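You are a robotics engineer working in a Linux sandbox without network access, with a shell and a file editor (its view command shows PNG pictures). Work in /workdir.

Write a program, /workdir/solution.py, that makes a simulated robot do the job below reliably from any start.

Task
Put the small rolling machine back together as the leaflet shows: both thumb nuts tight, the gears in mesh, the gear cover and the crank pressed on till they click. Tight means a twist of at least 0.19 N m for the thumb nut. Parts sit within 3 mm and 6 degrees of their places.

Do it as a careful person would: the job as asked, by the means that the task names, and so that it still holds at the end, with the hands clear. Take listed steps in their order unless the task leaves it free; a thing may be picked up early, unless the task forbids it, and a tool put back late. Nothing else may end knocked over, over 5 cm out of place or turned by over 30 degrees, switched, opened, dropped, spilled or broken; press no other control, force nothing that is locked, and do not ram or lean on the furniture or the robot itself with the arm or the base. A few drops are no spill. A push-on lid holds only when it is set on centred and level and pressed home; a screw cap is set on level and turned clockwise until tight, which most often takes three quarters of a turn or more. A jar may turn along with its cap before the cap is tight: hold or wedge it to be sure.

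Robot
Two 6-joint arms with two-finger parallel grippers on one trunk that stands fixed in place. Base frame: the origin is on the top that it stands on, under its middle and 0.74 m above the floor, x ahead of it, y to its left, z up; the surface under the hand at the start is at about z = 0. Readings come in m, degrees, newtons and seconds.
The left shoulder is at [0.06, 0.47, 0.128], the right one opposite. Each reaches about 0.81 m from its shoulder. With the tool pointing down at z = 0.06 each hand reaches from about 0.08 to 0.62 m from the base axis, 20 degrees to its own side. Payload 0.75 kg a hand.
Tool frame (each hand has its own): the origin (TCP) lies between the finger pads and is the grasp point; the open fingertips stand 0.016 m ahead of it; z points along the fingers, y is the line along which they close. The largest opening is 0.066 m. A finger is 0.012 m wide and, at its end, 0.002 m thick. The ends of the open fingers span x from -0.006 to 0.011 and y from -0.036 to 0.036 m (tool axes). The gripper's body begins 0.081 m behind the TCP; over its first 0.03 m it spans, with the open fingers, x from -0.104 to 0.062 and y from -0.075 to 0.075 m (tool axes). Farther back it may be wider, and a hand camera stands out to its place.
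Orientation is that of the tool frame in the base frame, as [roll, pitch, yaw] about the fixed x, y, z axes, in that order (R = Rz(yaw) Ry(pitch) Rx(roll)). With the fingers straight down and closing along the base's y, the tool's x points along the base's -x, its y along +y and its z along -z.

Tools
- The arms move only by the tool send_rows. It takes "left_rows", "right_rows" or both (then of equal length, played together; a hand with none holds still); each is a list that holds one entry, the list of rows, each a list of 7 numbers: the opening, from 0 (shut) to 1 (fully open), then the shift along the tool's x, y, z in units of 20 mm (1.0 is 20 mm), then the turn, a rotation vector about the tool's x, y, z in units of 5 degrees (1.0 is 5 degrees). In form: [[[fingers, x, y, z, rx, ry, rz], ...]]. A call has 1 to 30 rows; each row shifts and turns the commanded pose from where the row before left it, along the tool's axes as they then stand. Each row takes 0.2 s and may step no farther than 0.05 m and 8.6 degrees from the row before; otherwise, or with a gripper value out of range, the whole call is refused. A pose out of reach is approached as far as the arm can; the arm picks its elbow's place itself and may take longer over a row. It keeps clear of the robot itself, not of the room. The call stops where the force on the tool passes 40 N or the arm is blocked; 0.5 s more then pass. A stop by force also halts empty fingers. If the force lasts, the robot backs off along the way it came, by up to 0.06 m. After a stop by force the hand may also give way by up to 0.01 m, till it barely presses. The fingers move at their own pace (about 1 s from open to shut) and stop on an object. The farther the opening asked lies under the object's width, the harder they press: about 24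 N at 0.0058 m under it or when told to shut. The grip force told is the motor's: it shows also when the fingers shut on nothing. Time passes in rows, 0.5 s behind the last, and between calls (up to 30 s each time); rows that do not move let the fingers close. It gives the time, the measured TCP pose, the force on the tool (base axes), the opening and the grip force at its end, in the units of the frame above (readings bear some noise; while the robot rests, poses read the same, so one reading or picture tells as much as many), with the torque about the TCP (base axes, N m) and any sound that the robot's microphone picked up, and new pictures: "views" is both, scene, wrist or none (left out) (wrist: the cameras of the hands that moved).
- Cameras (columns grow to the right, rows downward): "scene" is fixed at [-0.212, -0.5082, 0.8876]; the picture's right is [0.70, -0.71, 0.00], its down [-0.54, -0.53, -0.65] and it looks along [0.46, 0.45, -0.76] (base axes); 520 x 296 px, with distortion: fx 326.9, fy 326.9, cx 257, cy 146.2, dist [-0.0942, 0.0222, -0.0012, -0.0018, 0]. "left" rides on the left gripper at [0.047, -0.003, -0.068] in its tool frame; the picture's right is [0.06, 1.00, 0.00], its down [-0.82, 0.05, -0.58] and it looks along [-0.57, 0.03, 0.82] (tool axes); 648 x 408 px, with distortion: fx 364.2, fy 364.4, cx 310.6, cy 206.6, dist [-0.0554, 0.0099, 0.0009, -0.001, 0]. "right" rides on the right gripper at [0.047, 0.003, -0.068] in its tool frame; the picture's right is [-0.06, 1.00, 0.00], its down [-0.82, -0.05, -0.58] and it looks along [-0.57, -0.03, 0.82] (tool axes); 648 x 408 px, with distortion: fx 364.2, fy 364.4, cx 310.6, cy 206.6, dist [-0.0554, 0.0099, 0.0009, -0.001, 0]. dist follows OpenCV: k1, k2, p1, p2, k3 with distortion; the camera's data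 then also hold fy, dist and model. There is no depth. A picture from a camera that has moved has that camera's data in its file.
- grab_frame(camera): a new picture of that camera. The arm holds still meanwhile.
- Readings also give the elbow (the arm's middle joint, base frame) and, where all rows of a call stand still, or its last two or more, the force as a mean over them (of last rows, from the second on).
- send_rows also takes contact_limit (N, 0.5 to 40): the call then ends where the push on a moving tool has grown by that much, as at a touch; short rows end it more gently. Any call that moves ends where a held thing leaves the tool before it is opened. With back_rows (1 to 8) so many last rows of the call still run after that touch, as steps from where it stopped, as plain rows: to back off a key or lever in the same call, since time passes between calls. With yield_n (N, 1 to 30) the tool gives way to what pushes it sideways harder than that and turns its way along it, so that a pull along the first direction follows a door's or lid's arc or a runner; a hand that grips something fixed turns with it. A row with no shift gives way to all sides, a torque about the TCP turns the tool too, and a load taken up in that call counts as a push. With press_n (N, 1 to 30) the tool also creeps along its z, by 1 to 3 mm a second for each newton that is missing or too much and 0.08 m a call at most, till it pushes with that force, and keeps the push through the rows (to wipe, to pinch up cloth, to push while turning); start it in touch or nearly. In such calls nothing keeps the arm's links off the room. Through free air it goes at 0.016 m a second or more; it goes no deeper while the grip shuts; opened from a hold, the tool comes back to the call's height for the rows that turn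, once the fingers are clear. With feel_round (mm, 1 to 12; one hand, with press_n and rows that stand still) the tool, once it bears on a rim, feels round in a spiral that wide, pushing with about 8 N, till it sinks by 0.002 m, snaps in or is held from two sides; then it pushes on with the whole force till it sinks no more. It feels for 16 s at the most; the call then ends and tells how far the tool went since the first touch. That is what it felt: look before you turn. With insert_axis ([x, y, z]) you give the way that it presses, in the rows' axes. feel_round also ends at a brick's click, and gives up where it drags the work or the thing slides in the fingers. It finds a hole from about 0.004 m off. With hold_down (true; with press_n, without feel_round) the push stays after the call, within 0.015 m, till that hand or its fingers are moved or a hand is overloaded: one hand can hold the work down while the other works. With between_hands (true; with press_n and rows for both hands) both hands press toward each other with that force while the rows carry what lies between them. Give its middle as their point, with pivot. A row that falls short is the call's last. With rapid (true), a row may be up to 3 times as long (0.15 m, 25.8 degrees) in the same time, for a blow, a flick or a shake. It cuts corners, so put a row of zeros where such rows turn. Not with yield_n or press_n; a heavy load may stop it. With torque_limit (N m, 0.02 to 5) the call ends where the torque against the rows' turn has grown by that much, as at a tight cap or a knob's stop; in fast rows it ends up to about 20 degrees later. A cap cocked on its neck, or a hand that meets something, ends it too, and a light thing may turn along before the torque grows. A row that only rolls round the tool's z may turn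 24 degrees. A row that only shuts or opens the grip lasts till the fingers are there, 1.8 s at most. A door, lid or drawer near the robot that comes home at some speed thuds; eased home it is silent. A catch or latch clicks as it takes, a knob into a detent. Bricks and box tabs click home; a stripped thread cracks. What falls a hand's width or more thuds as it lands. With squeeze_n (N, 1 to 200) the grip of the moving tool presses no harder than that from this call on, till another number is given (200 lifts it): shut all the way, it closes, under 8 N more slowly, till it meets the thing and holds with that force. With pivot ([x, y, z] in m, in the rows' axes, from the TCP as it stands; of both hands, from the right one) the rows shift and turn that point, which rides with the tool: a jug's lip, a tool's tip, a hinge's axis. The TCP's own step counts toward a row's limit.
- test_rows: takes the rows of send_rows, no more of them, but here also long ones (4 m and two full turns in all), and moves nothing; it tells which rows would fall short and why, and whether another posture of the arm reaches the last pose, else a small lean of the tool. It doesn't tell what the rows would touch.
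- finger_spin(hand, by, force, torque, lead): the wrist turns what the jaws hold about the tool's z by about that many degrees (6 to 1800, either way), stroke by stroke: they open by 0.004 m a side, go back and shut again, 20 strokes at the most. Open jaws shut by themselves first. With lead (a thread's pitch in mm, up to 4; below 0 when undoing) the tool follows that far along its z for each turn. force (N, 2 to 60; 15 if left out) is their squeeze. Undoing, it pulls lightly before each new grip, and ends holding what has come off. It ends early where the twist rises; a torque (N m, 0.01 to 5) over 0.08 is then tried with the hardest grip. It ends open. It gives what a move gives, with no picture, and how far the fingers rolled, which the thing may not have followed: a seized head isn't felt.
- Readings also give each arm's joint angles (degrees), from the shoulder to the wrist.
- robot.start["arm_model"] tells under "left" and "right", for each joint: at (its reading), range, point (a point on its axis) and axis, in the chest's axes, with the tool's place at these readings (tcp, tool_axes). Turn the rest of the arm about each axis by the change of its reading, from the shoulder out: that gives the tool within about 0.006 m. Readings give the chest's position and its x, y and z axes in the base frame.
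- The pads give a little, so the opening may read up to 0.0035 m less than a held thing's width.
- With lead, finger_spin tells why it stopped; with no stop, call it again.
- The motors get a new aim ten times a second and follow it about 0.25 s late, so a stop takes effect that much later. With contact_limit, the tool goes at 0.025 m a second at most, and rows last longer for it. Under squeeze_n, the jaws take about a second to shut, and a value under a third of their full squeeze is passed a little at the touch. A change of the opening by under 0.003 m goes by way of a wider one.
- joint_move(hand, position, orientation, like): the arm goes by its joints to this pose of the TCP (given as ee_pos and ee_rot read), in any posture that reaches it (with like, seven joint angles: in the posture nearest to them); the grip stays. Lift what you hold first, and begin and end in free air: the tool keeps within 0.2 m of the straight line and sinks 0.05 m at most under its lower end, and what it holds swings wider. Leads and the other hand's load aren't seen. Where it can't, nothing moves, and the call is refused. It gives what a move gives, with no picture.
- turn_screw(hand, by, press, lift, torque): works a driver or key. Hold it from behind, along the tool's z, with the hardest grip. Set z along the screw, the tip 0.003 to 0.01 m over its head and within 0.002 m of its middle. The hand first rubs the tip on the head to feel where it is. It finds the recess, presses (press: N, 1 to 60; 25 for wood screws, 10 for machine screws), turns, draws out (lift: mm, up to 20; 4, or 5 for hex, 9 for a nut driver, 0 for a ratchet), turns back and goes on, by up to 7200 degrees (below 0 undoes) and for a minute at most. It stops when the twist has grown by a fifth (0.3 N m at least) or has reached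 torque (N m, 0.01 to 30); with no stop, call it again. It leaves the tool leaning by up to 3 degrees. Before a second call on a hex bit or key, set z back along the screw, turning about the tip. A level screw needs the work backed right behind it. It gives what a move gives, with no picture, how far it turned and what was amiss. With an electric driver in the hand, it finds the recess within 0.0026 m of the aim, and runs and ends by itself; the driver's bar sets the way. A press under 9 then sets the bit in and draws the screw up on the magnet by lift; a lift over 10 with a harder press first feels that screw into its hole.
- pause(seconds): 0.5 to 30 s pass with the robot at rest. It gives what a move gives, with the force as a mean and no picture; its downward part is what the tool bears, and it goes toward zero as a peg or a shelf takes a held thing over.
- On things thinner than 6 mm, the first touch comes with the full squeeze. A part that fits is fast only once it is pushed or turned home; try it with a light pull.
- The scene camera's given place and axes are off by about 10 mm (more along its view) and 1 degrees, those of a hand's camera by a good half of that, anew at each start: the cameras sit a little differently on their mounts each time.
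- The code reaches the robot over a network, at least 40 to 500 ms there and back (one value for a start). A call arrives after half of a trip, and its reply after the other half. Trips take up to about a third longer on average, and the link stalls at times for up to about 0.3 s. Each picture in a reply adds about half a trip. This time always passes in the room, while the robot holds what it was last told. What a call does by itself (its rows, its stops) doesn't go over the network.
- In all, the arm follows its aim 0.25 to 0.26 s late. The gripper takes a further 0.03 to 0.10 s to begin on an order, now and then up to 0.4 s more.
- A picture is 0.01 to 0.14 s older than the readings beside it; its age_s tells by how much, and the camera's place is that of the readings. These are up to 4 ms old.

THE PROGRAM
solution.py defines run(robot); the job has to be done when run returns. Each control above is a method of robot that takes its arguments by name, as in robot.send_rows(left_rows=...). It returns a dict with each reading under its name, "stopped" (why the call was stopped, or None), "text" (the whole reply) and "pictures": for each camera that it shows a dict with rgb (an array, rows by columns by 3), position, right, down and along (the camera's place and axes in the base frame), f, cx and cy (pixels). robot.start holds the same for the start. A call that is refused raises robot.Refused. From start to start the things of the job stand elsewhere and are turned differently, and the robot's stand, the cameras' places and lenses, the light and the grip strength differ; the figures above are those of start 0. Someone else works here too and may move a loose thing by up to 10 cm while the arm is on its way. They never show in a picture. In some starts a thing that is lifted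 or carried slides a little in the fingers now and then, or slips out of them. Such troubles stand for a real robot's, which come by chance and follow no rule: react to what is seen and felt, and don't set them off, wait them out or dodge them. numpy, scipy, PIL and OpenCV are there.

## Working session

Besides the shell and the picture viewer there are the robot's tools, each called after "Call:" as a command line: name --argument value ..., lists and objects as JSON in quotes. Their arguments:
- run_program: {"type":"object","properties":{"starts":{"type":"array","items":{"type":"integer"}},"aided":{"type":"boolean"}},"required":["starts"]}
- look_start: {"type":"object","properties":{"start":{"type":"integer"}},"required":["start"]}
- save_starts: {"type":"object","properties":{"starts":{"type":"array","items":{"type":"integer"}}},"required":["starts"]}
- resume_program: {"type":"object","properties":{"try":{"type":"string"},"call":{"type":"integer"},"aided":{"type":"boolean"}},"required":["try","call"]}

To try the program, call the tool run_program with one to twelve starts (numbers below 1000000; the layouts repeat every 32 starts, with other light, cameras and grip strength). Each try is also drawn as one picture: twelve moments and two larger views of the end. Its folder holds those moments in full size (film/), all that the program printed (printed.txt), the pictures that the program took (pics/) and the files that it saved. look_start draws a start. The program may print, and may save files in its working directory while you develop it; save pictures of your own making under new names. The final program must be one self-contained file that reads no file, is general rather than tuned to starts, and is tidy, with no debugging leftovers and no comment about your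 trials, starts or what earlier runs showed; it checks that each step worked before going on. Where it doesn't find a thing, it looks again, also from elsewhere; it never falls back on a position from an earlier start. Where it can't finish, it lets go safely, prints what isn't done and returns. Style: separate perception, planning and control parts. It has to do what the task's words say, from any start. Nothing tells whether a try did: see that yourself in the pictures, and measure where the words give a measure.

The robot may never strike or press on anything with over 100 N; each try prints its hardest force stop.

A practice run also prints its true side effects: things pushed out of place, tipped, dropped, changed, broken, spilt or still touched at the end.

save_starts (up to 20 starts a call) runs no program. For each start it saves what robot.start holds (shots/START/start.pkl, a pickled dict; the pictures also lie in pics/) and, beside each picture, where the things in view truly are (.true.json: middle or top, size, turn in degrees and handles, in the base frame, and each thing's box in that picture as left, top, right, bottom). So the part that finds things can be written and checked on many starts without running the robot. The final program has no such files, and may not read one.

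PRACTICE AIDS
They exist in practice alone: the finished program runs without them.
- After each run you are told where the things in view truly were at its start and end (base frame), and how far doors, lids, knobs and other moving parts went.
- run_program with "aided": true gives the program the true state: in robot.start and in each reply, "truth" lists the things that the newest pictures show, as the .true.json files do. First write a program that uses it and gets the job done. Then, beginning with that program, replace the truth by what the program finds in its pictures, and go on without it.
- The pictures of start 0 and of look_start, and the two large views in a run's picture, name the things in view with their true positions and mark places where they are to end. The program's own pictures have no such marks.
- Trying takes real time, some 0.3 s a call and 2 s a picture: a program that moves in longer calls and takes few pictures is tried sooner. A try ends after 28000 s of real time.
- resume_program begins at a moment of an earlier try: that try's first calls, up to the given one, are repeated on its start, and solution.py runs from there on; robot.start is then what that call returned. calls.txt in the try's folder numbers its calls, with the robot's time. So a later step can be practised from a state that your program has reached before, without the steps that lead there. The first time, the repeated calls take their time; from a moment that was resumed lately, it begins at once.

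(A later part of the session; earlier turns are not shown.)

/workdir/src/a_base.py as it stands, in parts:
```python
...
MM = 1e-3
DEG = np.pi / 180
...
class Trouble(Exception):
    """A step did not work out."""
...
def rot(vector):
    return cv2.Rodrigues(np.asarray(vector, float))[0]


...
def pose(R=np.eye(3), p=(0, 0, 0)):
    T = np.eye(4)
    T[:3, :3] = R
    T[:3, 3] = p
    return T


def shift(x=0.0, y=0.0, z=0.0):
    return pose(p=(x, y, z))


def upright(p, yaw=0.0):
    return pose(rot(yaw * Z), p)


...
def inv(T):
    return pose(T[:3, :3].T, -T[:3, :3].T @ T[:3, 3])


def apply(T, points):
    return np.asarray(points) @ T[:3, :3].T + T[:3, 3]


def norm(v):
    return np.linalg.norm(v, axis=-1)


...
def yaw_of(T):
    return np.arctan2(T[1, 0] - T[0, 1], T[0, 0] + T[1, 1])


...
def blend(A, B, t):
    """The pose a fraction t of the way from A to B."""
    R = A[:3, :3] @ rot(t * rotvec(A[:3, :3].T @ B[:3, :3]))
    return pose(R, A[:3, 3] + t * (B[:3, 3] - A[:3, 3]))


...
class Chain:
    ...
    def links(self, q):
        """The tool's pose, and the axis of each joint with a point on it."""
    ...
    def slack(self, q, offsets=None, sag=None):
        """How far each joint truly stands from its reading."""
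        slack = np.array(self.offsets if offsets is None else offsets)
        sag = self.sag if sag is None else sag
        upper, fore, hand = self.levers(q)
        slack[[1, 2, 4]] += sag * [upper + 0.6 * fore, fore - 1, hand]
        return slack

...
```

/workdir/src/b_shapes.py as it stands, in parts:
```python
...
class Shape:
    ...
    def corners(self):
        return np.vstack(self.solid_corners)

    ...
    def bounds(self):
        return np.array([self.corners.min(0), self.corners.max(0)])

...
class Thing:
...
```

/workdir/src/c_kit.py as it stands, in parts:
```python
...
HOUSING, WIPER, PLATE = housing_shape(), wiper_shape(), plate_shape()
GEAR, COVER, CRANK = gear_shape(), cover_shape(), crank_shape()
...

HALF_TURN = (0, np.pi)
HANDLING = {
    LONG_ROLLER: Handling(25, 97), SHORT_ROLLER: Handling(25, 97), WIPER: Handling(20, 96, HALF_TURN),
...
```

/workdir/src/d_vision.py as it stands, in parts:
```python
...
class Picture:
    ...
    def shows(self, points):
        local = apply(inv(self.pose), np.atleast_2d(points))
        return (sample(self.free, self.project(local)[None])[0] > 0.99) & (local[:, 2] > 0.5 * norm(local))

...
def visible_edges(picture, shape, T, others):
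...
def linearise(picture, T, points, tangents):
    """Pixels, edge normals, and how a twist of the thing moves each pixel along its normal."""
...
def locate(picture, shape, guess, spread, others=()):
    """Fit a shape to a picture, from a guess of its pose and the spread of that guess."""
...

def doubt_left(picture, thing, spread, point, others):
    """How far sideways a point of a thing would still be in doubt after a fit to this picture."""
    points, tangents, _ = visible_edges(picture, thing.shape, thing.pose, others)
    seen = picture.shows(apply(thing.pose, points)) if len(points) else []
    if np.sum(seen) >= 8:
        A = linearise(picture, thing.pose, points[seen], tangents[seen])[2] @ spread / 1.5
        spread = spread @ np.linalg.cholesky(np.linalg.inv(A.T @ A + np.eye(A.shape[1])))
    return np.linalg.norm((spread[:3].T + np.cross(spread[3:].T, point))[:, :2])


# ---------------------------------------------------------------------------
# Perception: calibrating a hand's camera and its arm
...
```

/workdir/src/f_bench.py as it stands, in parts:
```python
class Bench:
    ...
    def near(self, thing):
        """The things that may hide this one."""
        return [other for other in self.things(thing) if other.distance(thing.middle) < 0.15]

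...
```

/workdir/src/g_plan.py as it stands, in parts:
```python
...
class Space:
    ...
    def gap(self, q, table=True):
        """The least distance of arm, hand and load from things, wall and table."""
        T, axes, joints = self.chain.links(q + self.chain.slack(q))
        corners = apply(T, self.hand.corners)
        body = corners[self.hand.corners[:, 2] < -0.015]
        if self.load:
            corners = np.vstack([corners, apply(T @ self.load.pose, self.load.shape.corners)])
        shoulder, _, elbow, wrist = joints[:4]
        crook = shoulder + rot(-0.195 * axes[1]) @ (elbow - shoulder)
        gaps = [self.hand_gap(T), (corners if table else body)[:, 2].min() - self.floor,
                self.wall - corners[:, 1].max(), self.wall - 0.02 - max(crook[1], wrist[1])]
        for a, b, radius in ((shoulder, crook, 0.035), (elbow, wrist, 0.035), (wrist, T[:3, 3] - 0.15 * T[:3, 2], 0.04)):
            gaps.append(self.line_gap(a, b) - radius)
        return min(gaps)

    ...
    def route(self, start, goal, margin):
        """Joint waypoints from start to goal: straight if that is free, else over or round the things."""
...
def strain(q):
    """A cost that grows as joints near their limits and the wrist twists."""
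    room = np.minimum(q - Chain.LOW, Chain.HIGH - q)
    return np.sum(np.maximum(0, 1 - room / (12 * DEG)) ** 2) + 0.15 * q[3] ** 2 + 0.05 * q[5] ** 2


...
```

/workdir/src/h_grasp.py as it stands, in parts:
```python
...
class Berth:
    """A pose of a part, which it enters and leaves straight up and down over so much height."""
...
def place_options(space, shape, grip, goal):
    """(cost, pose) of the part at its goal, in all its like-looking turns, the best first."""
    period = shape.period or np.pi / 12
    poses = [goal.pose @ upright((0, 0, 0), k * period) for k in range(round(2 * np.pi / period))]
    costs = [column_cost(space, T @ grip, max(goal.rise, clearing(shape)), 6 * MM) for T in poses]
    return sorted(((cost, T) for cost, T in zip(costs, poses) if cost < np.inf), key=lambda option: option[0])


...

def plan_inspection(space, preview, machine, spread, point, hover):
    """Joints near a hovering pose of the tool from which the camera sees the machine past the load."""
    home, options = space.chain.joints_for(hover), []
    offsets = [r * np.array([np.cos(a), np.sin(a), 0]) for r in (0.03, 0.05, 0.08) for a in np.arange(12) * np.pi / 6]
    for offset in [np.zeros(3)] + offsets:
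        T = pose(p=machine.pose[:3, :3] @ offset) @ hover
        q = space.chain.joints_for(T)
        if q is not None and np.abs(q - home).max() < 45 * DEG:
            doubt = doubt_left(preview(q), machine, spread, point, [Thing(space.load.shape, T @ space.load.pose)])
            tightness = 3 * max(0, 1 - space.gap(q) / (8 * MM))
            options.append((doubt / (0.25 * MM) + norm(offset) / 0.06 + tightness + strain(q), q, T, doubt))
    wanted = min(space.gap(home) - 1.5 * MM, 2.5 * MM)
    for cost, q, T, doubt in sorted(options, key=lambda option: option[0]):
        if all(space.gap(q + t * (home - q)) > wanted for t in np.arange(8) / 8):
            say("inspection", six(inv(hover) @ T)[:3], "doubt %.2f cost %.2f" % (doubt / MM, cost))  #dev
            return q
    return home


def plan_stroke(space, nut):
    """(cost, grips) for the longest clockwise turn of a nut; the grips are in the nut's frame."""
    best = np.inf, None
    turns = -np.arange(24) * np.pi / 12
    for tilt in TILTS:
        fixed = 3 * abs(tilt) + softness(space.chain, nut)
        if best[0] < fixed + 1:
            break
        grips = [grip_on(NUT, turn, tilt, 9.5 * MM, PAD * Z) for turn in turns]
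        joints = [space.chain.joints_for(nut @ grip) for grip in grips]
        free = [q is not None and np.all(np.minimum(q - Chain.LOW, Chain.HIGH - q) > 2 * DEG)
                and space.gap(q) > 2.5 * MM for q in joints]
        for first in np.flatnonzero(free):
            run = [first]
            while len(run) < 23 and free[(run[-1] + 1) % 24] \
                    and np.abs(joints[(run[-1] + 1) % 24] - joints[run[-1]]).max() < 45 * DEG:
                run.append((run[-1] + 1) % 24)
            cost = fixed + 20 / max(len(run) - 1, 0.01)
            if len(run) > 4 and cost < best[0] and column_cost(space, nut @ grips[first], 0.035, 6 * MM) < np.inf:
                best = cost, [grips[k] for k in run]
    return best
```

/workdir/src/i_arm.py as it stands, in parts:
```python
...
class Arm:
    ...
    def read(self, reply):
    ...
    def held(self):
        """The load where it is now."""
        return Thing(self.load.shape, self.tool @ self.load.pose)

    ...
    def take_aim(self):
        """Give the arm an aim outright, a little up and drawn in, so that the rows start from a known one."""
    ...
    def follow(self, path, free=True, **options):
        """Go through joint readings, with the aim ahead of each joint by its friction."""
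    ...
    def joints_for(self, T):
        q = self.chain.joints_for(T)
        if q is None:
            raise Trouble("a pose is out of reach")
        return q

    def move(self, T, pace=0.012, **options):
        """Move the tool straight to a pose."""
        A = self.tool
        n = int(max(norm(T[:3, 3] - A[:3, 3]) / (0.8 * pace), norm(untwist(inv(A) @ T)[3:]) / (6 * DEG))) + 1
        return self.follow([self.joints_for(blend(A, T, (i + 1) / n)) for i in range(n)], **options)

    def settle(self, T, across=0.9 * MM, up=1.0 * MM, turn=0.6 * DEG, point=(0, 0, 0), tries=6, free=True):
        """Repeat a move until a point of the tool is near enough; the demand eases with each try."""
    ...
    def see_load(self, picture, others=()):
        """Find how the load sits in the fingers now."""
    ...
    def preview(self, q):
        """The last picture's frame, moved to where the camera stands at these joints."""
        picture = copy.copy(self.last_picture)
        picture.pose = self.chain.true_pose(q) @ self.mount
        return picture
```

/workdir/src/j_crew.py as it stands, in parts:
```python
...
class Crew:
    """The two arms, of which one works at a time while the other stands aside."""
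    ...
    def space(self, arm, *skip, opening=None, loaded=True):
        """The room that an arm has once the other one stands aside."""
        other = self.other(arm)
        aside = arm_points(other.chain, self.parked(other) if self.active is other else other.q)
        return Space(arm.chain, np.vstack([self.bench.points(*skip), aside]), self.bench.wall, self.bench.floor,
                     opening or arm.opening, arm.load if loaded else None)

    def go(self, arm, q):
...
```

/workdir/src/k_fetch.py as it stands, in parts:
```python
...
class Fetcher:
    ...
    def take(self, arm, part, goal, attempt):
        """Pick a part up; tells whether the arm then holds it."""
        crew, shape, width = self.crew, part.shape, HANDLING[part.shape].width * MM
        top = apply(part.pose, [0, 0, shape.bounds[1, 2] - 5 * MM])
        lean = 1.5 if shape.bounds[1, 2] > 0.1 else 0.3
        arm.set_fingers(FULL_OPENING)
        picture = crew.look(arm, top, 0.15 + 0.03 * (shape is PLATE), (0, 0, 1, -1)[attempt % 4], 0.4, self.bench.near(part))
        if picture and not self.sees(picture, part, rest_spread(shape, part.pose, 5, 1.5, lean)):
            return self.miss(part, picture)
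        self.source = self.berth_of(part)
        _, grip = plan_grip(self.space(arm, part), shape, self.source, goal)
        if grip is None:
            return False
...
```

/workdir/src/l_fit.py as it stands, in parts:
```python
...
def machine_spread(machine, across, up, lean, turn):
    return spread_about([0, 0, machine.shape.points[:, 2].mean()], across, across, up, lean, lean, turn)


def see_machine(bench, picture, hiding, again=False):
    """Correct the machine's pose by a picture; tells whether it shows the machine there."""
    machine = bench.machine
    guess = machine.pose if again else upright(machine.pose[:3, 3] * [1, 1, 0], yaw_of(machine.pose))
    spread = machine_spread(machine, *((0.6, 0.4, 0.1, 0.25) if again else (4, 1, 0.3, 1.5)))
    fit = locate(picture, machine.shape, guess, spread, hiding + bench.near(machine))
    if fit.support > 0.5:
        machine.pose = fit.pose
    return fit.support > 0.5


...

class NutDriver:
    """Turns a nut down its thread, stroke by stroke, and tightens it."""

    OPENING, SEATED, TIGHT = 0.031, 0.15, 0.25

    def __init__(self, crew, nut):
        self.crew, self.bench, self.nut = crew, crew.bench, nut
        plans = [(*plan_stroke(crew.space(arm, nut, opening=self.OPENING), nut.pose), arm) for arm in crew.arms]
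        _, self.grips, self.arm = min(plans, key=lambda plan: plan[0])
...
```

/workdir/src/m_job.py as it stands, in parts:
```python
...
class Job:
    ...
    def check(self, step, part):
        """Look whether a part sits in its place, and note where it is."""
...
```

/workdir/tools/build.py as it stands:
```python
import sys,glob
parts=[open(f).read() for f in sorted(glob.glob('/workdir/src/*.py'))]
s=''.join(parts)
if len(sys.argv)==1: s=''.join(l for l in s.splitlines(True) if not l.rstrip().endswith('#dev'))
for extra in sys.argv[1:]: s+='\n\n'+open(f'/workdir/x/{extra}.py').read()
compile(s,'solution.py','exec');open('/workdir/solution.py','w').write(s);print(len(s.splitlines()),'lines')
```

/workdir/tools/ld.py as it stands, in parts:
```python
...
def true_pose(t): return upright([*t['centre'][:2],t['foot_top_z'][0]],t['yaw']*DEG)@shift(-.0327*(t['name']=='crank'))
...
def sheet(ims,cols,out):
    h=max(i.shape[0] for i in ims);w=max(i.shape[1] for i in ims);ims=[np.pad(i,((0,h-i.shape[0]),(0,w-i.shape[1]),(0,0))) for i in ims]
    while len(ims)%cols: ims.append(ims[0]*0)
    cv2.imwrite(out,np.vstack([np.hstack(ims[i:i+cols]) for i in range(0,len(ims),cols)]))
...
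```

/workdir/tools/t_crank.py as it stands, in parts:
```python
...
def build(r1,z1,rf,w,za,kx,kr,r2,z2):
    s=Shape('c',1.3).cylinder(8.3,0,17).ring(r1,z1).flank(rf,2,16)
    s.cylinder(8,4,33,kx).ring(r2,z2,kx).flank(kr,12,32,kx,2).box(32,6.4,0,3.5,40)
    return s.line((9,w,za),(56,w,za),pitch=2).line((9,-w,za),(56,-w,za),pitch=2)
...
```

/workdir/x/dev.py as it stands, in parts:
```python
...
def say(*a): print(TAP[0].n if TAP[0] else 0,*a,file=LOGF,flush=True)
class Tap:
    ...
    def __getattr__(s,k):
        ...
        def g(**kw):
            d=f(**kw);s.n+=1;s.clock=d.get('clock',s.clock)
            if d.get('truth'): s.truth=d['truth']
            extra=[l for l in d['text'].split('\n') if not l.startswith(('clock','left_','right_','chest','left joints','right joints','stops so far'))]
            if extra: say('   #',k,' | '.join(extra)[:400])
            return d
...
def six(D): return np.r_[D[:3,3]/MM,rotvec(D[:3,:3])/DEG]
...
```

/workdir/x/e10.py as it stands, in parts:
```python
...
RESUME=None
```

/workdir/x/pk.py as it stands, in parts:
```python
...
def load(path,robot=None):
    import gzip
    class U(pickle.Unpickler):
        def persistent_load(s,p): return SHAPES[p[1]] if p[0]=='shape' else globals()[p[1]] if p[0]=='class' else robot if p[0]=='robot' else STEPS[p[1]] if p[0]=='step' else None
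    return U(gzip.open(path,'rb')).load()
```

View /workdir/v/a.png

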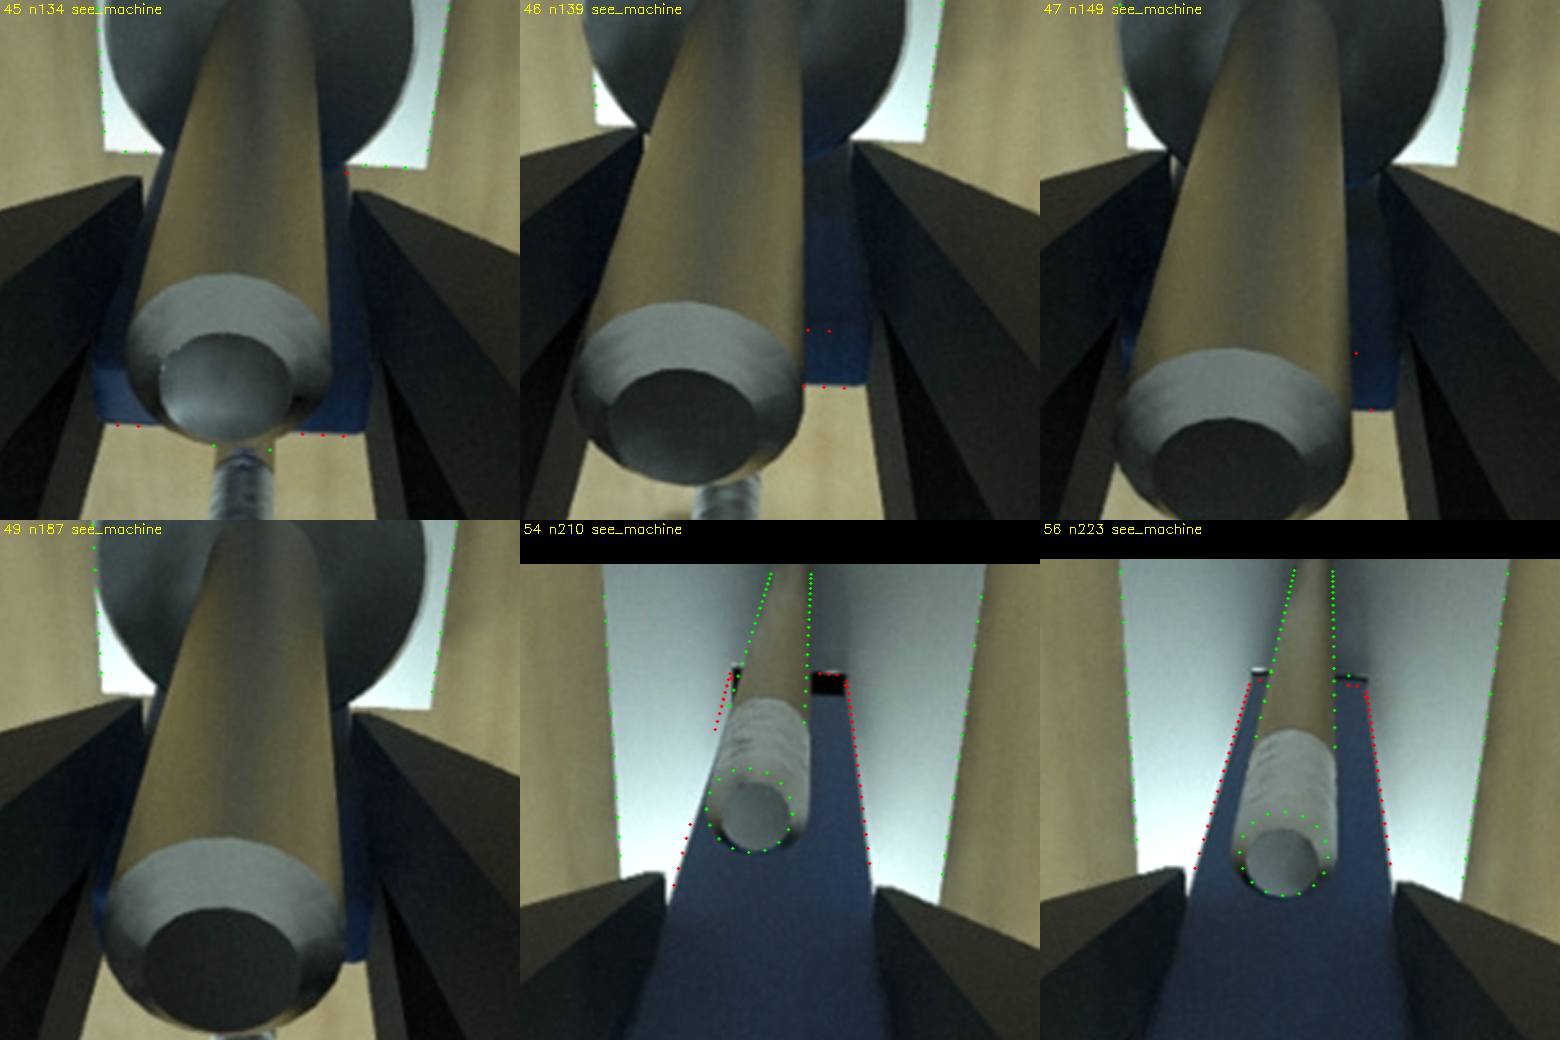

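```bash
cd /workdir && sed -n '207,211p' runs/034_start17/calls.txt | cut -c1-300; cat > tools/d2.py <<'E'
exec(open('/workdir/tools/ld.py').read())
job,n,tr=load('runs/034_start17/state_196.gz');b=job.bench;a=job.crew.left
S=pickle.load(open('runs/034_start17/shots.pkl','rb'))
print('wall',b.wall)
def crook(q):
    T,ax,j=a.chain.links(q+a.chain.slack(q));return (j[0]+rot(-0.195*ax[1])@(j[2]-j[0])),j[2],j[3]
for s in S:
    if s['side']=='left' and crook(s['q'])[0][1]>.53: print(s['i'],s['n'],s['q']/DEG,crook(s['q'])[0])
print(S[53]['q']/DEG,S[54]['q']/DEG)
E
python tools/d2.py; ls runs/034_start17/film
```

```text
207 334.6 s send_rows
208 335.5 s send_rows
209 347.6 s send_rows
210 348.4 s send_rows
211 349.7 s send_rows
wall 0.6320000000000012
35 93 [ 61.03 -14.46 102.71   1.02  81.8   -5.33] [0.02 0.54 0.42]
41 121 [ 58.76 -18.81 108.15   0.99  80.91  -5.22] [0.01 0.55 0.42]
58 258 [ 57.3  -21.65 113.79   0.69  77.98  -5.16] [-0.    0.56  0.41]
59 261 [ 38.06 -19.68 115.58   1.18  83.3   -5.18] [-0.02  0.53  0.42]
70 336 [ 54.59 -24.74 114.6    1.07  80.5   -5.22] [-0.01  0.57  0.41]
[ 11.28 -21.17 127.2    1.05  74.66 -89.51] [ 56.07   0.84 104.91   1.31  74.02 -41.5 ]
00_0s.png
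01_25s.png
02_64s.png
03_85s.png
04_130s.png
05_163s.png
06_229s.png
07_283s.png
08_393s.png
09_485s.png
10_631s.png
11_680s.png
```

```bash
cd /workdir && cat >> tools/d2.py <<'E'
s=S[53];T=s['fits'][0][2];a.load=Thing(WIPER,inv(s['tool'])@T);a.q=s['q'];a.opening=s['opening']
b.parts=[p for p in b.parts if p.shape is not WIPER]
sp=job.crew.space(a)
for m in (.014,.005):
    r=sp.route(a.q,S[54]['q'],m)
    for q in r or []: print(m,q/DEG,crook(q)[0]*1000,a.chain.true_pose(q)[:3,3]*1000)
im=(b.table.bare*255).astype(np.uint8)[::-1,::-1];im=np.dstack([im,im,np.maximum(im,(b.table.seen[::-1,::-1]>.5)*120).astype(np.uint8)])
f=cv2.imread('runs/034_start17/film/08_393s.png');sheet([cv2.resize(im,None,fx=1.6,fy=1.6),cv2.resize(f,None,fx=640/f.shape[1],fy=640/f.shape[1])],2,'v/a.png')
E
python tools/d2.py | tail -n +8
```

```text
0.005 [ 34.88 -25.    93.36   0.91  74.71 -62.7 ] [-45.3  543.95 405.35] [328.03 280.66 377.67]
0.005 [ 56.07   0.84 104.91   1.31  74.02 -41.5 ] [ 62.73 465.65 433.68] [256.03 172.39 146.06]
```

View /workdir/v/a.png

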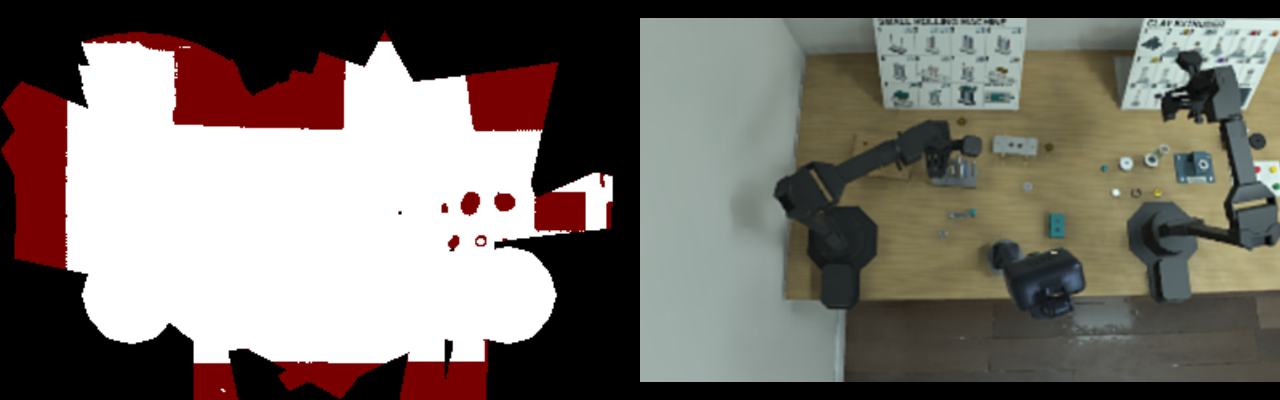

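```bash
cd /workdir && cat > x/e11.py <<'E'
def run(robot):
    c=Crew(Tap(robot));a=c.left;a.take_aim();c.right.take_aim()
    for q1 in (90,65,45,30):
        def q(l): return np.array([q1,l,88-l*.3,0,60,0])*DEG
        a.follow([np.array([a.q[0]/DEG,-10,80,0,70,0])*DEG,q(-12)])
        for l in np.arange(-16,-62,-1.5):
            st=a.follow([q(l)],free=False)
            T,ax,j=a.chain.links(a.q);cr=j[0]+rot(-0.195*ax[1])@(j[2]-j[0])
            if 'leant' in a.reply['text'] or st or abs(a.q[1]/DEG-l)>1.2:
                say(q1,l,a.q/DEG,cr*1000,st);break
        else: say(q1,'none',cr*1000)
        a.follow([q(-12)])
E
python tools/build.py pk dev e11
```

```text
2306 lines
```

Call:
run_program --starts '[17]' --aided true

```text
start 17: the program ran to its end; ended at 97 s after 80 calls; force stops 0; side effects: none; picture: runs/035_start17/film.png
truly, at the start (base frame, m): end housing middle [0.25, 0.141, 0.078], turned -95.0 degrees; long roller middle [0.36, 0.412, 0.093], turned -99.0 degrees; short roller middle [0.351, 0.353, 0.085], turned -99.0 degrees; side plate middle [0.344, -0.045, 0.015], turned -96.0 degrees; blue wiper middle [0.291, 0.422, 0.066], turned -99.0 degrees; spacer tube middle [0.342, 0.293, 0.075], turned -99.0 degrees; nylon bush middle [0.355, 0.114, 0.007], turned 180.0 degrees; brass gear middle [0.43, 0.116, 0.005], turned -71.0 degrees; blue wiper middle [0.282, 0.363, 0.066], turned -99.0 degrees; spacer tube middle [0.273, 0.304, 0.075], turned -99.0 degrees; nylon bush middle [0.377, 0.184, 0.007], turned 162.0 degrees; brass gear middle [0.34, -0.15, 0.005], turned 96.0 degrees; thumb nut middle [0.073, 0.179, 0.009], turned 47.0 degrees; thumb nut middle [0.212, -0.076, 0.009], turned 35.0 degrees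; gear cover middle [0.091, -0.154, 0.013], turned 176.0 degrees; crank middle [0.132, 0.122, 0.018], turned -87.0 degrees
truly, at the end (base frame, m): end housing middle [0.25, 0.141, 0.078], turned -95.0 degrees; long roller middle [0.36, 0.412, 0.093], turned -99.0 degrees; short roller middle [0.351, 0.353, 0.085], turned -99.0 degrees; side plate middle [0.344, -0.045, 0.015], turned -96.0 degrees; blue wiper middle [0.291, 0.422, 0.066], turned -99.0 degrees; spacer tube middle [0.342, 0.293, 0.075], turned -99.0 degrees; nylon bush middle [0.355, 0.114, 0.007], turned 180.0 degrees; brass gear middle [0.43, 0.116, 0.005], turned -71.0 degrees; blue wiper middle [0.282, 0.363, 0.066], turned -99.0 degrees; spacer tube middle [0.273, 0.304, 0.075], turned -99.0 degrees; nylon bush middle [0.377, 0.184, 0.007], turned 162.0 degrees; brass gear middle [0.34, -0.15, 0.005], turned 96.0 degrees; thumb nut middle [0.073, 0.179, 0.009], turned 47.0 degrees; thumb nut middle [0.212, -0.076, 0.009], turned 35.0 degrees; gear cover middle [0.091, -0.154, 0.013], turned 176.0 degrees; crank middle [0.132, 0.122, 0.018], turned -87.0 degrees
```

```bash
cd /workdir && cat runs/035_start17/log.txt | cut -c1-200
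```

```text
16    # send_rows the left upper arm leant on something, up to 46 N | hardest press of base, trunk or arm so far: 45 N | stopped in row 2 (left hand): the arm was blocked (upper arm on something outsi
16 90 -34.0 [ 90.3  -33.44  98.23  -0.19  60.01   0.21] [ 60.78 638.3  383.18] stopped in row 2 (left hand): the arm was blocked (upper arm on something outside); the commanded pose is now the measure
17    # send_rows hardest press of base, trunk or arm so far: 45 N
18    # send_rows hardest press of base, trunk or arm so far: 45 N
19    # send_rows hardest press of base, trunk or arm so far: 45 N
20    # send_rows hardest press of base, trunk or arm so far: 45 N
21    # send_rows hardest press of base, trunk or arm so far: 45 N
22    # send_rows hardest press of base, trunk or arm so far: 45 N
23    # send_rows hardest press of base, trunk or arm so far: 45 N
24    # send_rows hardest press of base, trunk or arm so far: 45 N
25    # send_rows hardest press of base, trunk or arm so far: 45 N
26    # send_rows hardest press of base, trunk or arm so far: 45 N
27    # send_rows hardest press of base, trunk or arm so far: 45 N
28    # send_rows hardest press of base, trunk or arm so far: 45 N
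29    # send_rows hardest press of base, trunk or arm so far: 45 N
30    # send_rows hardest press of base, trunk or arm so far: 45 N
31    # send_rows the left upper arm leant on something, up to 34 N | hardest press of base, trunk or arm so far: 45 N
31 65 -34.0 [ 64.74 -32.99  98.24   0.41  59.94   0.39] [-11.11 620.37 384.5 ] None
32    # send_rows the left upper arm leant on something, up to 43 N | hardest press of base, trunk or arm so far: 45 N
33    # send_rows hardest press of base, trunk or arm so far: 45 N
34    # send_rows hardest press of base, trunk or arm so far: 45 N
35    # send_rows hardest press of base, trunk or arm so far: 45 N
36    # send_rows hardest press of base, trunk or arm so far: 45 N
37    # send_rows hardest press of base, trunk or arm so far: 45 N
38    # send_rows hardest press of base, trunk or arm so far: 45 N
39    # send_rows hardest press of base, trunk or arm so far: 45 N
40    # send_rows hardest press of base, trunk or arm so far: 45 N
41    # send_rows hardest press of base, trunk or arm so far: 45 N
42    # send_rows hardest press of base, trunk or arm so far: 45 N
43    # send_rows hardest press of base, trunk or arm so far: 45 N
44    # send_rows hardest press of base, trunk or arm so far: 45 N
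45    # send_rows hardest press of base, trunk or arm so far: 45 N
46    # send_rows hardest press of base, trunk or arm so far: 45 N
47    # send_rows hardest press of base, trunk or arm so far: 45 N
48    # send_rows hardest press of base, trunk or arm so far: 45 N
49    # send_rows the left upper arm leant on something, up to 11 N | hardest press of base, trunk or arm so far: 45 N
49 45 -38.5 [ 44.22 -38.65 100.17   0.8   59.78  -0.34] [-76.91 603.05 366.82] None
50    # send_rows the left upper arm leant on something, up to 16 N | hardest press of base, trunk or arm so far: 45 N
51    # send_rows hardest press of base, trunk or arm so far: 45 N
52    # send_rows hardest press of base, trunk or arm so far: 45 N
53    # send_rows hardest press of base, trunk or arm so far: 45 N
54    # send_rows hardest press of base, trunk or arm so far: 45 N
55    # send_rows hardest press of base, trunk or arm so far: 45 N
56    # send_rows hardest press of base, trunk or arm so far: 45 N
57    # send_rows hardest press of base, trunk or arm so far: 45 N
58    # send_rows hardest press of base, trunk or arm so far: 45 N
59    # send_rows hardest press of base, trunk or arm so far: 45 N
60    # send_rows hardest press of base, trunk or arm so far: 45 N
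61    # send_rows hardest press of base, trunk or arm so far: 45 N
62    # send_rows hardest press of base, trunk or arm so far: 45 N
63    # send_rows hardest press of base, trunk or arm so far: 45 N
64    # send_rows hardest press of base, trunk or arm so far: 45 N
65    # send_rows hardest press of base, trunk or arm so far: 45 N
66    # send_rows hardest press of base, trunk or arm so far: 45 N
67    # send_rows hardest press of base, trunk or arm so far: 45 N
68    # send_rows hardest press of base, trunk or arm so far: 45 N
69    # send_rows hardest press of base, trunk or arm so far: 45 N
70    # send_rows hardest press of base, trunk or arm so far: 45 N
71    # send_rows hardest press of base, trunk or arm so far: 45 N
72    # send_rows hardest press of base, trunk or arm so far: 45 N
73    # send_rows hardest press of base, trunk or arm so far: 45 N
74    # send_rows hardest press of base, trunk or arm so far: 45 N
75    # send_rows hardest press of base, trunk or arm so far: 45 N
76    # send_rows hardest press of base, trunk or arm so far: 45 N
77    # send_rows hardest press of base, trunk or arm so far: 45 N
78    # send_rows hardest press of base, trunk or arm so far: 45 N
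79    # send_rows left hand out of reach, approached as far as the arm can: row 1 (row 1: the arm can't take that pose from this posture; short by 0.004 m and 1.0 degrees) | hardest press of base, tru
79 30 -56.5 [ 15.46 -56.52 105.15  15.88  61.18 -11.96] [-185.87  537.89  296.73] out of reach
80    # send_rows hardest press of base, trunk or arm so far: 45 N
```

```bash
cd /workdir && cat > tools/d3.py <<'E'
exec(open('/workdir/tools/ld.py').read())
S=pickle.load(open('runs/034_start17/shots.pkl','rb'));last=None
for s in S[48:]:
    w=[(t['centre'],t['tilt'],t['foot_top_z']) for t in s['truth'] if t['name']=='blue wiper' and t['centre'][1]<.2]
    if w!=last and w: print(s['i'],s['n'],w)
    last=w or last
print([t for t in S[50]['truth'] if t['name']=='blue wiper'][0])
E
python tools/d3.py; sed -i "s/'right joints','stops so far'/'right joints','stops so far','hardest press'/" x/dev.py
```

```text
48 168 [([0.246, 0.111, 0.09], 2, [0.029, 0.15])]
49 187 [([0.246, 0.109, 0.091], 1, [0.031, 0.151])]
50 196 [([0.247, 0.109, 0.074], 0, [0.014, 0.134])]
54 210 [([0.253, 0.172, 0.095], 1, [0.035, 0.155]), ([0.247, 0.109, 0.074], 0, [0.014, 0.134])]
55 214 [([0.253, 0.173, 0.092], 3, [0.032, 0.153]), ([0.247, 0.109, 0.074], 0, [0.014, 0.134])]
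56 223 [([0.253, 0.174, 0.092], 0, [0.032, 0.152]), ([0.247, 0.109, 0.074], 0, [0.014, 0.134])]
57 245 [([0.252, 0.176, 0.09], 4, [0.03, 0.15]), ([0.247, 0.109, 0.074], 0, [0.014, 0.134])]
58 258 [([0.253, 0.171, 0.074], 2, [0.014, 0.134]), ([0.247, 0.109, 0.074], 0, [0.014, 0.134])]
64 297 [([0.253, 0.173, 0.074], 0, [0.014, 0.134]), ([0.247, 0.109, 0.074], 0, [0.014, 0.134])]
82 437 [([0.253, 0.172, 0.074], 0, [0.014, 0.134]), ([0.247, 0.105, 0.074], 3, [0.014, 0.134])]
{'name': 'blue wiper', 'centre': [0.289, 0.422, 0.066], 'size': [0.006, 0.02, 0.12], 'yaw': -98.0, 'tilt': 0, 'foot_top_z': [0.006, 0.126]}
```

```bash
cd /workdir && python - <<'E'
p='src/g_plan.py';s=open(p).read()
s=s.replace("self.wall - corners[:, 1].max(), self.wall - 0.02 - max(crook[1], wrist[1])]","self.wall - corners[:, 1].max(),\n                self.wall - max(crook[1] + 0.005 + 0.045 * abs(axes[1, 1]), wrist[1] + 0.03)]")
open(p,'w').write(s)

p='src/d_vision.py';s=open(p).read()
a=s.index('def doubt_left');b=s.index('# ----',a)
s=s[:a]+'''def doubt_left(picture, thing, spread, point, others):
    """How far sideways a point of a thing would still be in doubt after a fit, and from how many edge points."""
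    points, tangents, _ = visible_edges(picture, thing.shape, thing.pose, others)
    seen = picture.shows(apply(thing.pose, points)) if len(points) else []
    if np.sum(seen) >= 8:
        A = linearise(picture, thing.pose, points[seen], tangents[seen])[2] @ spread / 1.5
        spread = spread @ np.linalg.cholesky(np.linalg.inv(A.T @ A + np.eye(A.shape[1])))
    return np.linalg.norm((spread[:3].T + np.cross(spread[3:].T, point))[:, :2]), np.sum(seen)


'''+s[b:]
open(p,'w').write(s)

p='src/h_grasp.py';s=open(p).read()
a=s.index('def plan_inspection');b=s.index('def plan_stroke')
s=s[:a]+'''def plan_inspection(space, preview, machine, spread, point, hover):
    """A pose of the tool from which the camera sees the machine past the load, and the pose over the hover at its height."""
    home, options = space.chain.joints_for(hover), []
    offsets = [np.zeros(3)] + [r * np.array([np.cos(a), np.sin(a), 0])
                               for r in (0.03, 0.05, 0.08, 0.12) for a in (np.arange(8) * np.pi / 4)]
    for rise, offset in itertools.product((0, 0.025, 0.055), offsets):
        above = shift(z=rise) @ hover
        T = pose(p=machine.pose[:3, :3] @ offset) @ above
        q = space.chain.joints_for(T)
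        if q is not None and np.abs(q - home).max() < 45 * DEG:
            doubt, count = doubt_left(preview(q), machine, spread, point, [Thing(space.load.shape, T @ space.load.pose)])
            cost = doubt / (0.25 * MM) + 3 * max(0, 1 - count / 90) + (norm(offset) + rise) / 0.08 + strain(q)
            options.append((cost + 2 * (space.load.shape is WIPER and abs(offset[1]) < 0.02), T, above, doubt, count))
    for cost, T, above, doubt, count in sorted(options, key=lambda option: option[0]):
        joints = [space.chain.joints_for(blend(T, above, t)) for t in np.arange(7) / 6]
        if all(q is not None and space.gap(q) > wanted * MM for q, wanted in zip(joints, (6, 2, 1, 0, 0, -0.5, -0.5))):
            say("inspection", (T - hover)[:3, 3] / MM @ machine.pose[:3, :3], "doubt %.2f n %d cost %.2f" % (doubt / MM, count, cost))  #dev
            return T, above
    return hover, hover


'''+s[b:]
open(p,'w').write(s)

p='src/l_fit.py';s=open(p).read()
a=s.index('def see_machine');b=s.index('class NutDriver')
s=s[:a]+'''def see_machine(bench, picture, hiding):
    """Correct the machine's pose by a picture; tells whether it shows the machine there."""
    machine, others = bench.machine, hiding + bench.near(bench.machine)
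    middle = machine.shape.points.mean(0)
    level = upright([*apply(machine.pose, middle)[:2], middle[2]], yaw_of(machine.pose)) @ pose(p=-middle)
    fit = locate(picture, machine.shape, level, machine_spread(machine, 1, 0.7, 0.2, 0.4), others)
    if fit.count > 45 and fit.support < 0.85:
        wide = locate(picture, machine.shape, level, machine_spread(machine, 5, 1, 0.3, 1.5), others)
        fit = wide if wide.support > fit.support + 0.04 else fit
    if fit.support > 0.55 and fit.count > 30:
        machine.pose = fit.pose
        return True
    return False


class Fitting:
    """Takes the part that an arm holds down through the gates of its step; heights are in mm."""

    TRIALS = [(r * np.cos(a), r * np.sin(a), turn) for r, a, turn in
              zip(np.sqrt(np.linspace(-0.3, 3, 32).clip(0)), np.arange(32) * 2.4, itertools.cycle((0, 0, 1, -1, 0)))]

    def __init__(self, crew, arm, step, yaw):
        self.crew, self.bench, self.arm, self.step = crew, crew.bench, arm, step
        machine = self.bench.machine
        goal = Berth(machine.pose @ upright((step.x * MM, 0, step.rest * MM), yaw), step.rise)
        options = place_options(crew.space(arm, opening=arm.opening + 9 * MM, loaded=False), step.shape,
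                                inv(arm.load.pose), goal)
        if not options:
            raise Trouble("the %s cannot be set in as it is held" % step.shape.name)
        self.yaw = yaw_of(inv(machine.pose) @ options[0][1])
        self.top = step.rest + step.rise / MM
        self.lookout, self.above = plan_inspection(
            crew.space(arm), arm.preview, machine, machine_spread(machine, 4, 1, 0.3, 1.5),
            np.array([step.x, 0, step.gates[-1]]) * MM, self.tool_at(self.top))

    def tool_at(self, height, x=0, y=0, turn=0):
        turn *= {GEAR: 4, PLATE: 0.3}.get(self.step.shape, 1) * DEG
        place = upright(np.array([self.step.x + x, y, height]) * MM, self.yaw + turn)
        return self.bench.machine.pose @ place @ inv(self.arm.load.pose)

    @property
    def height(self):
        return apply(inv(self.bench.machine.pose), self.arm.held.pose[:3, 3])[2] / MM

    def tell(self, *words):  #dev
        say("  ", *words, six(inv(self.bench.machine.pose @ upright((self.step.x * MM, 0, 0), self.yaw)) @ self.arm.held.pose), self.arm.force)  #dev

    def run(self):
        self.crew.go(self.arm, self.arm.joints_for(self.lookout))
        self.inspect()
        for gate in self.step.gates:
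            self.pass_gate(gate)
        self.press_home()

    def see(self):
        picture = self.arm.picture()
        self.arm.see_load(picture, [self.bench.machine])
        return see_machine(self.bench, picture, [self.arm.held])

    def inspect(self):
        """Measure part and machine in one picture from the lookout, and hover over the place."""
        if not self.see():
            raise Trouble("the machine is not where it was")
        self.arm.move(self.tool_at(self.top + (self.above[2, 3] - self.tool_at(self.top)[2, 3]) / MM))
        self.arm.move(self.tool_at(self.top))

    def look_again(self, gate, n):
        """Before a new try at a gate: the part may have given way in the fingers."""
        if not is_tall(self.step.shape):
            self.hover(gate + 3, (0, 0, 0), False, 0)
            self.see()
        if gate == self.step.gates[0] and n % (4 if is_tall(self.step.shape) else 8) == 0:
            for T in (self.tool_at(self.top), self.above, self.lookout):
                self.arm.move(T)
            self.inspect()

    def hover(self, height, trial, free, tries):
        T = self.tool_at(height, *trial)
        self.descend(height + 12)
        self.arm.move(T, pace=0.005, free=free)
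        self.arm.settle(T, 0.6 * MM, 1.5 * MM, point=self.arm.load.pose[:3, 3], tries=tries, free=free)

    def descend(self, height):
        """Go down a stretch on which nothing should be in the way."""
        while self.height > height + 4:
            goal = max(height, self.height - 20)
            self.arm.move(self.tool_at(goal), pace=0.006, free=False)
            if self.height > goal + 7:
                raise Trouble("the %s is stuck on its way down" % self.step.shape.name)
            if goal == height:
                break

    def pass_gate(self, gate):
        """Peck lightly at a gate, a little to all sides if need be, until the part goes through."""
        free = gate == self.step.gates[0]
        for n, trial in enumerate(self.TRIALS):
            if n:
                self.look_again(gate, n)
            self.hover(gate + 3, trial, free, 5 if free else 2)
            self.tell("hover")  #dev
            self.arm.move(self.tool_at(gate - 3.5, *trial), pace=0.003, free=False)
            self.tell("PECK", gate, n)  #dev
            if self.height < gate - 1.2 or self.arm.force[2] < 3:
                self.arm.move(self.tool_at(gate - 6.5, *trial), pace=0.003, free=False)
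                self.tell("on")  #dev
                if self.height < gate - 3:
                    return
        raise Trouble("the %s does not go in" % self.step.shape.name)

    def press_home(self):
        arm, step, snaps = self.arm, self.step, self.arm.snaps
        self.descend(step.rest + 8)
        for depth in (3, 6, 9, 13, 17, 22):
            arm.move(self.tool_at(step.rest - depth), pace=0.003, free=False)
            self.tell("seat", depth)  #dev
            if arm.snaps > snaps if step.shape in (COVER, CRANK) else self.height < step.rest + 2 or depth > 6:
                break
        arm.move(self.tool_at(self.height + 0.5), free=False)


'''+s[b:]
open(p,'w').write(s)

p='src/c_kit.py';s=open(p).read()
s=s.replace('''HALF_TURN = (0, np.pi)
''','''def is_tall(shape):
    return shape.bounds[1, 2] > 0.1


HALF_TURN = (0, np.pi)
''')
open(p,'w').write(s)
for p in('src/k_fetch.py','src/m_job.py'):
    s=open(p).read().replace("shape.bounds[1, 2] > 0.1","is_tall(shape)");open(p,'w').write(s)
E
python tools/build.py pk dev e10
```

```text
2334 lines
```

Call:
run_program --starts '[17,3]' --aided true

```text
start 17: the program ran to its end; ended at 1363 s after 766 calls; force stops 0; side effects: none; picture: runs/036_start17/film.png
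truly, at the start (base frame, m): end housing middle [0.25, 0.141, 0.078], turned -95.0 degrees; long roller middle [0.36, 0.412, 0.093], turned -99.0 degrees; short roller middle [0.351, 0.353, 0.085], turned -99.0 degrees; side plate middle [0.344, -0.045, 0.015], turned -96.0 degrees; blue wiper middle [0.291, 0.422, 0.066], turned -99.0 degrees; spacer tube middle [0.342, 0.293, 0.075], turned -99.0 degrees; nylon bush middle [0.355, 0.114, 0.007], turned 180.0 degrees; brass gear middle [0.43, 0.116, 0.005], turned -71.0 degrees; blue wiper middle [0.282, 0.363, 0.066], turned -99.0 degrees; spacer tube middle [0.273, 0.304, 0.075], turned -99.0 degrees; nylon bush middle [0.377, 0.184, 0.007], turned 162.0 degrees; brass gear middle [0.34, -0.15, 0.005], turned 96.0 degrees; thumb nut middle [0.073, 0.179, 0.009], turned 47.0 degrees; thumb nut middle [0.212, -0.076, 0.009], turned 35.0 degrees; gear cover middle [0.091, -0.154, 0.013], turned 176.0 degrees; crank middle [0.132, 0.122, 0.018], turned -87.0 degrees
truly, at the end (base frame, m): end housing middle [0.253, 0.144, 0.078], turned -91.0 degrees; long roller middle [0.252, 0.131, 0.099], turned -91.0 degrees; short roller middle [0.253, 0.157, 0.091], turned -168.0 degrees; side plate middle [0.252, 0.145, 0.139], turned -91.0 degrees; thumb nut middle [0.252, 0.09, 0.15], turned 40.0 degrees; thumb nut middle [0.253, 0.198, 0.15], turned 24.0 degrees; gear cover middle [0.252, 0.145, 0.155], turned 89.0 degrees; crank middle [0.252, 0.098, 0.187], turned -91.0 degrees; clear barrel middle [0.29, -0.46, 0.056], turned -90.0 degrees; knurled head middle [0.28, -0.38, 0.011], turned -90.0 degrees; pine parts block middle [0.313, 0.36, 0.02], turned -98.0 degrees; teal end cap middle [0.27, -0.315, 0.008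], turned 90.0 degrees; seal ring middle [0.19, -0.405, 0.004], turned -90.0 degrees; brass die middle [0.19, -0.47, 0.006], turned -90.0 degrees; white piston middle [0.19, -0.34, 0.008], turned -90.0 degrees; extruder leaflet middle [0.564, -0.6, 0.133], turned -90.0 degrees

start 3: the program ran to its end; ended at 814 s after 550 calls; force stops 0; side effects: none; picture: runs/036_start3/film.png
truly, at the start (base frame, m): end housing middle [0.109, 0.181, 0.078], turned -26.0 degrees; long roller middle [0.274, 0.41, 0.093], turned -99.0 degrees; short roller middle [0.265, 0.35, 0.085], turned -99.0 degrees; side plate middle [0.389, -0.097, 0.015], turned -100.0 degrees; blue wiper middle [0.205, 0.421, 0.066], turned -99.0 degrees; spacer tube middle [0.255, 0.291, 0.075], turned -99.0 degrees; nylon bush middle [0.212, 0.209, 0.007], turned 42.0 degrees; brass gear middle [0.126, -0.062, 0.005], turned -22.0 degrees; blue wiper middle [0.196, 0.361, 0.066], turned -99.0 degrees; spacer tube middle [0.186, 0.302, 0.075], turned -99.0 degrees; nylon bush middle [0.415, 0.06, 0.007], turned -10.0 degrees; brass gear middle [0.302, -0.088, 0.005], turned -103.0 degrees; thumb nut middle [0.361, 0.125, 0.009], turned -131.0 degrees; thumb nut middle [0.16, 0.003, 0.009], turned 96.0 degrees; gear cover middle [0.207, 0.061, 0.013], turned 173.0 degrees; crank middle [0.331, 0.037, 0.018], turned 56.0 degrees
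truly, at the end (base frame, m): end housing middle [0.108, 0.18, 0.078], turned -26.0 degrees; long roller middle [0.12, 0.175, 0.099], turned -85.0 degrees; short roller middle [0.097, 0.186, 0.091], turned -102.0 degrees; side plate middle [0.39, -0.1, 0.015], turned -100.0 degrees; blue wiper middle [0.138, 0.166, 0.074], turned 154.0 degrees; spacer tube middle [0.157, 0.156, 0.081], turned 94.0 degrees; nylon bush middle [0.212, 0.209, 0.007], turned 42.0 degrees; brass gear middle [0.126, -0.062, 0.005], turned -22.0 degrees; blue wiper middle [0.079, 0.194, 0.074], turned 154.0 degrees; spacer tube middle [0.06, 0.204, 0.081], turned 78.0 degrees; nylon bush middle [0.415, 0.06, 0.007], turned -10.0 degrees; brass gear middle [0.302, -0.088, 0.005], turned -103.0 degrees; thumb nut middle [0.361, 0.125, 0.009], turned -131.0 degrees; thumb nut middle [0.16, 0.003, 0.009], turned 96.0 degrees; gear cover middle [0.207, 0.061, 0.013], turned 173.0 degrees; crank middle [0.331, 0.037, 0.018], turned 56.0 degrees
```

```bash
cd /workdir && python tools/sm.py 036; grep -h inspection runs/036_start17/log.txt | tr -s ' '
```

```text
036_start17 |0 L |1 L |2 L |3 L chk(0.98,-1.8) |4 L |5 L |6 Lt12 p140:10 |7 Lt12 |8 Lt12 |9 L chk(0.91,-2.5) s8 |10 L chk(0.80,-2.7) s8 |11 MISSING@621 FOUND@627 Lt12 |12 Lt36 |13 R L |14 L chk(0.74,2.3) => done 766 clock 1363 wall 1047 cpu 41
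036_start3 |0 L |1 Lt12 |2 Lt12 |3 Lt24 p26:17 chk(0.79,7.5) Lt12 p26:5 chk(0.93,-4.6) |4 L |5 Lt24 p156:22 |6 Lt24 => failed at 6 Trouble('the machine is not where it was') @ inspect:2028 < run:2015 < set_in:2205 < do:2188 < assemble:2177 < run:2172 < run:2327 550 clock 814 wall 523 cpu 28
78 inspection [-21.21 -21.21 0. ] doubt 0.22 n 102 cost 1.26
108 inspection [-21.19 -21.14 25. ] doubt 0.25 n 123 cost 1.69
138 inspection [ 35.35 -35.34 25. ] doubt 0.41 n 79 cost 2.97
169 inspection [-21.27 -21.13 55. ] doubt 0.25 n 123 cost 2.10
197 inspection [ 0. 30. 0.] doubt 0.33 n 105 cost 2.02
232 inspection [ 0. -30. 0.] doubt 0.33 n 105 cost 1.71
266 inspection [-56.57 -56.57 0. ] doubt 0.65 n 32 cost 5.56
360 inspection [0. 0. 0.] doubt 0.11 n 134 cost 0.46
393 inspection [0. 0. 0.] doubt 0.15 n 156 cost 0.60
423 inspection [-35.36 -35.36 -0. ] doubt 0.13 n 270 cost 1.14
530 inspection [ 21.21 -21.21 0. ] doubt 0.13 n 252 cost 0.89
640 inspection [0. 0. 0.] doubt 0.20 n 189 cost 0.78
668 inspection [0. 0. 0.] doubt 0.22 n 147 cost 0.89
720 inspection [-56.57 -56.57 0. ] doubt 0.19 n 185 cost 1.78
748 inspection [0. 0. 0.] doubt 0.19 n 89 cost 0.81
```

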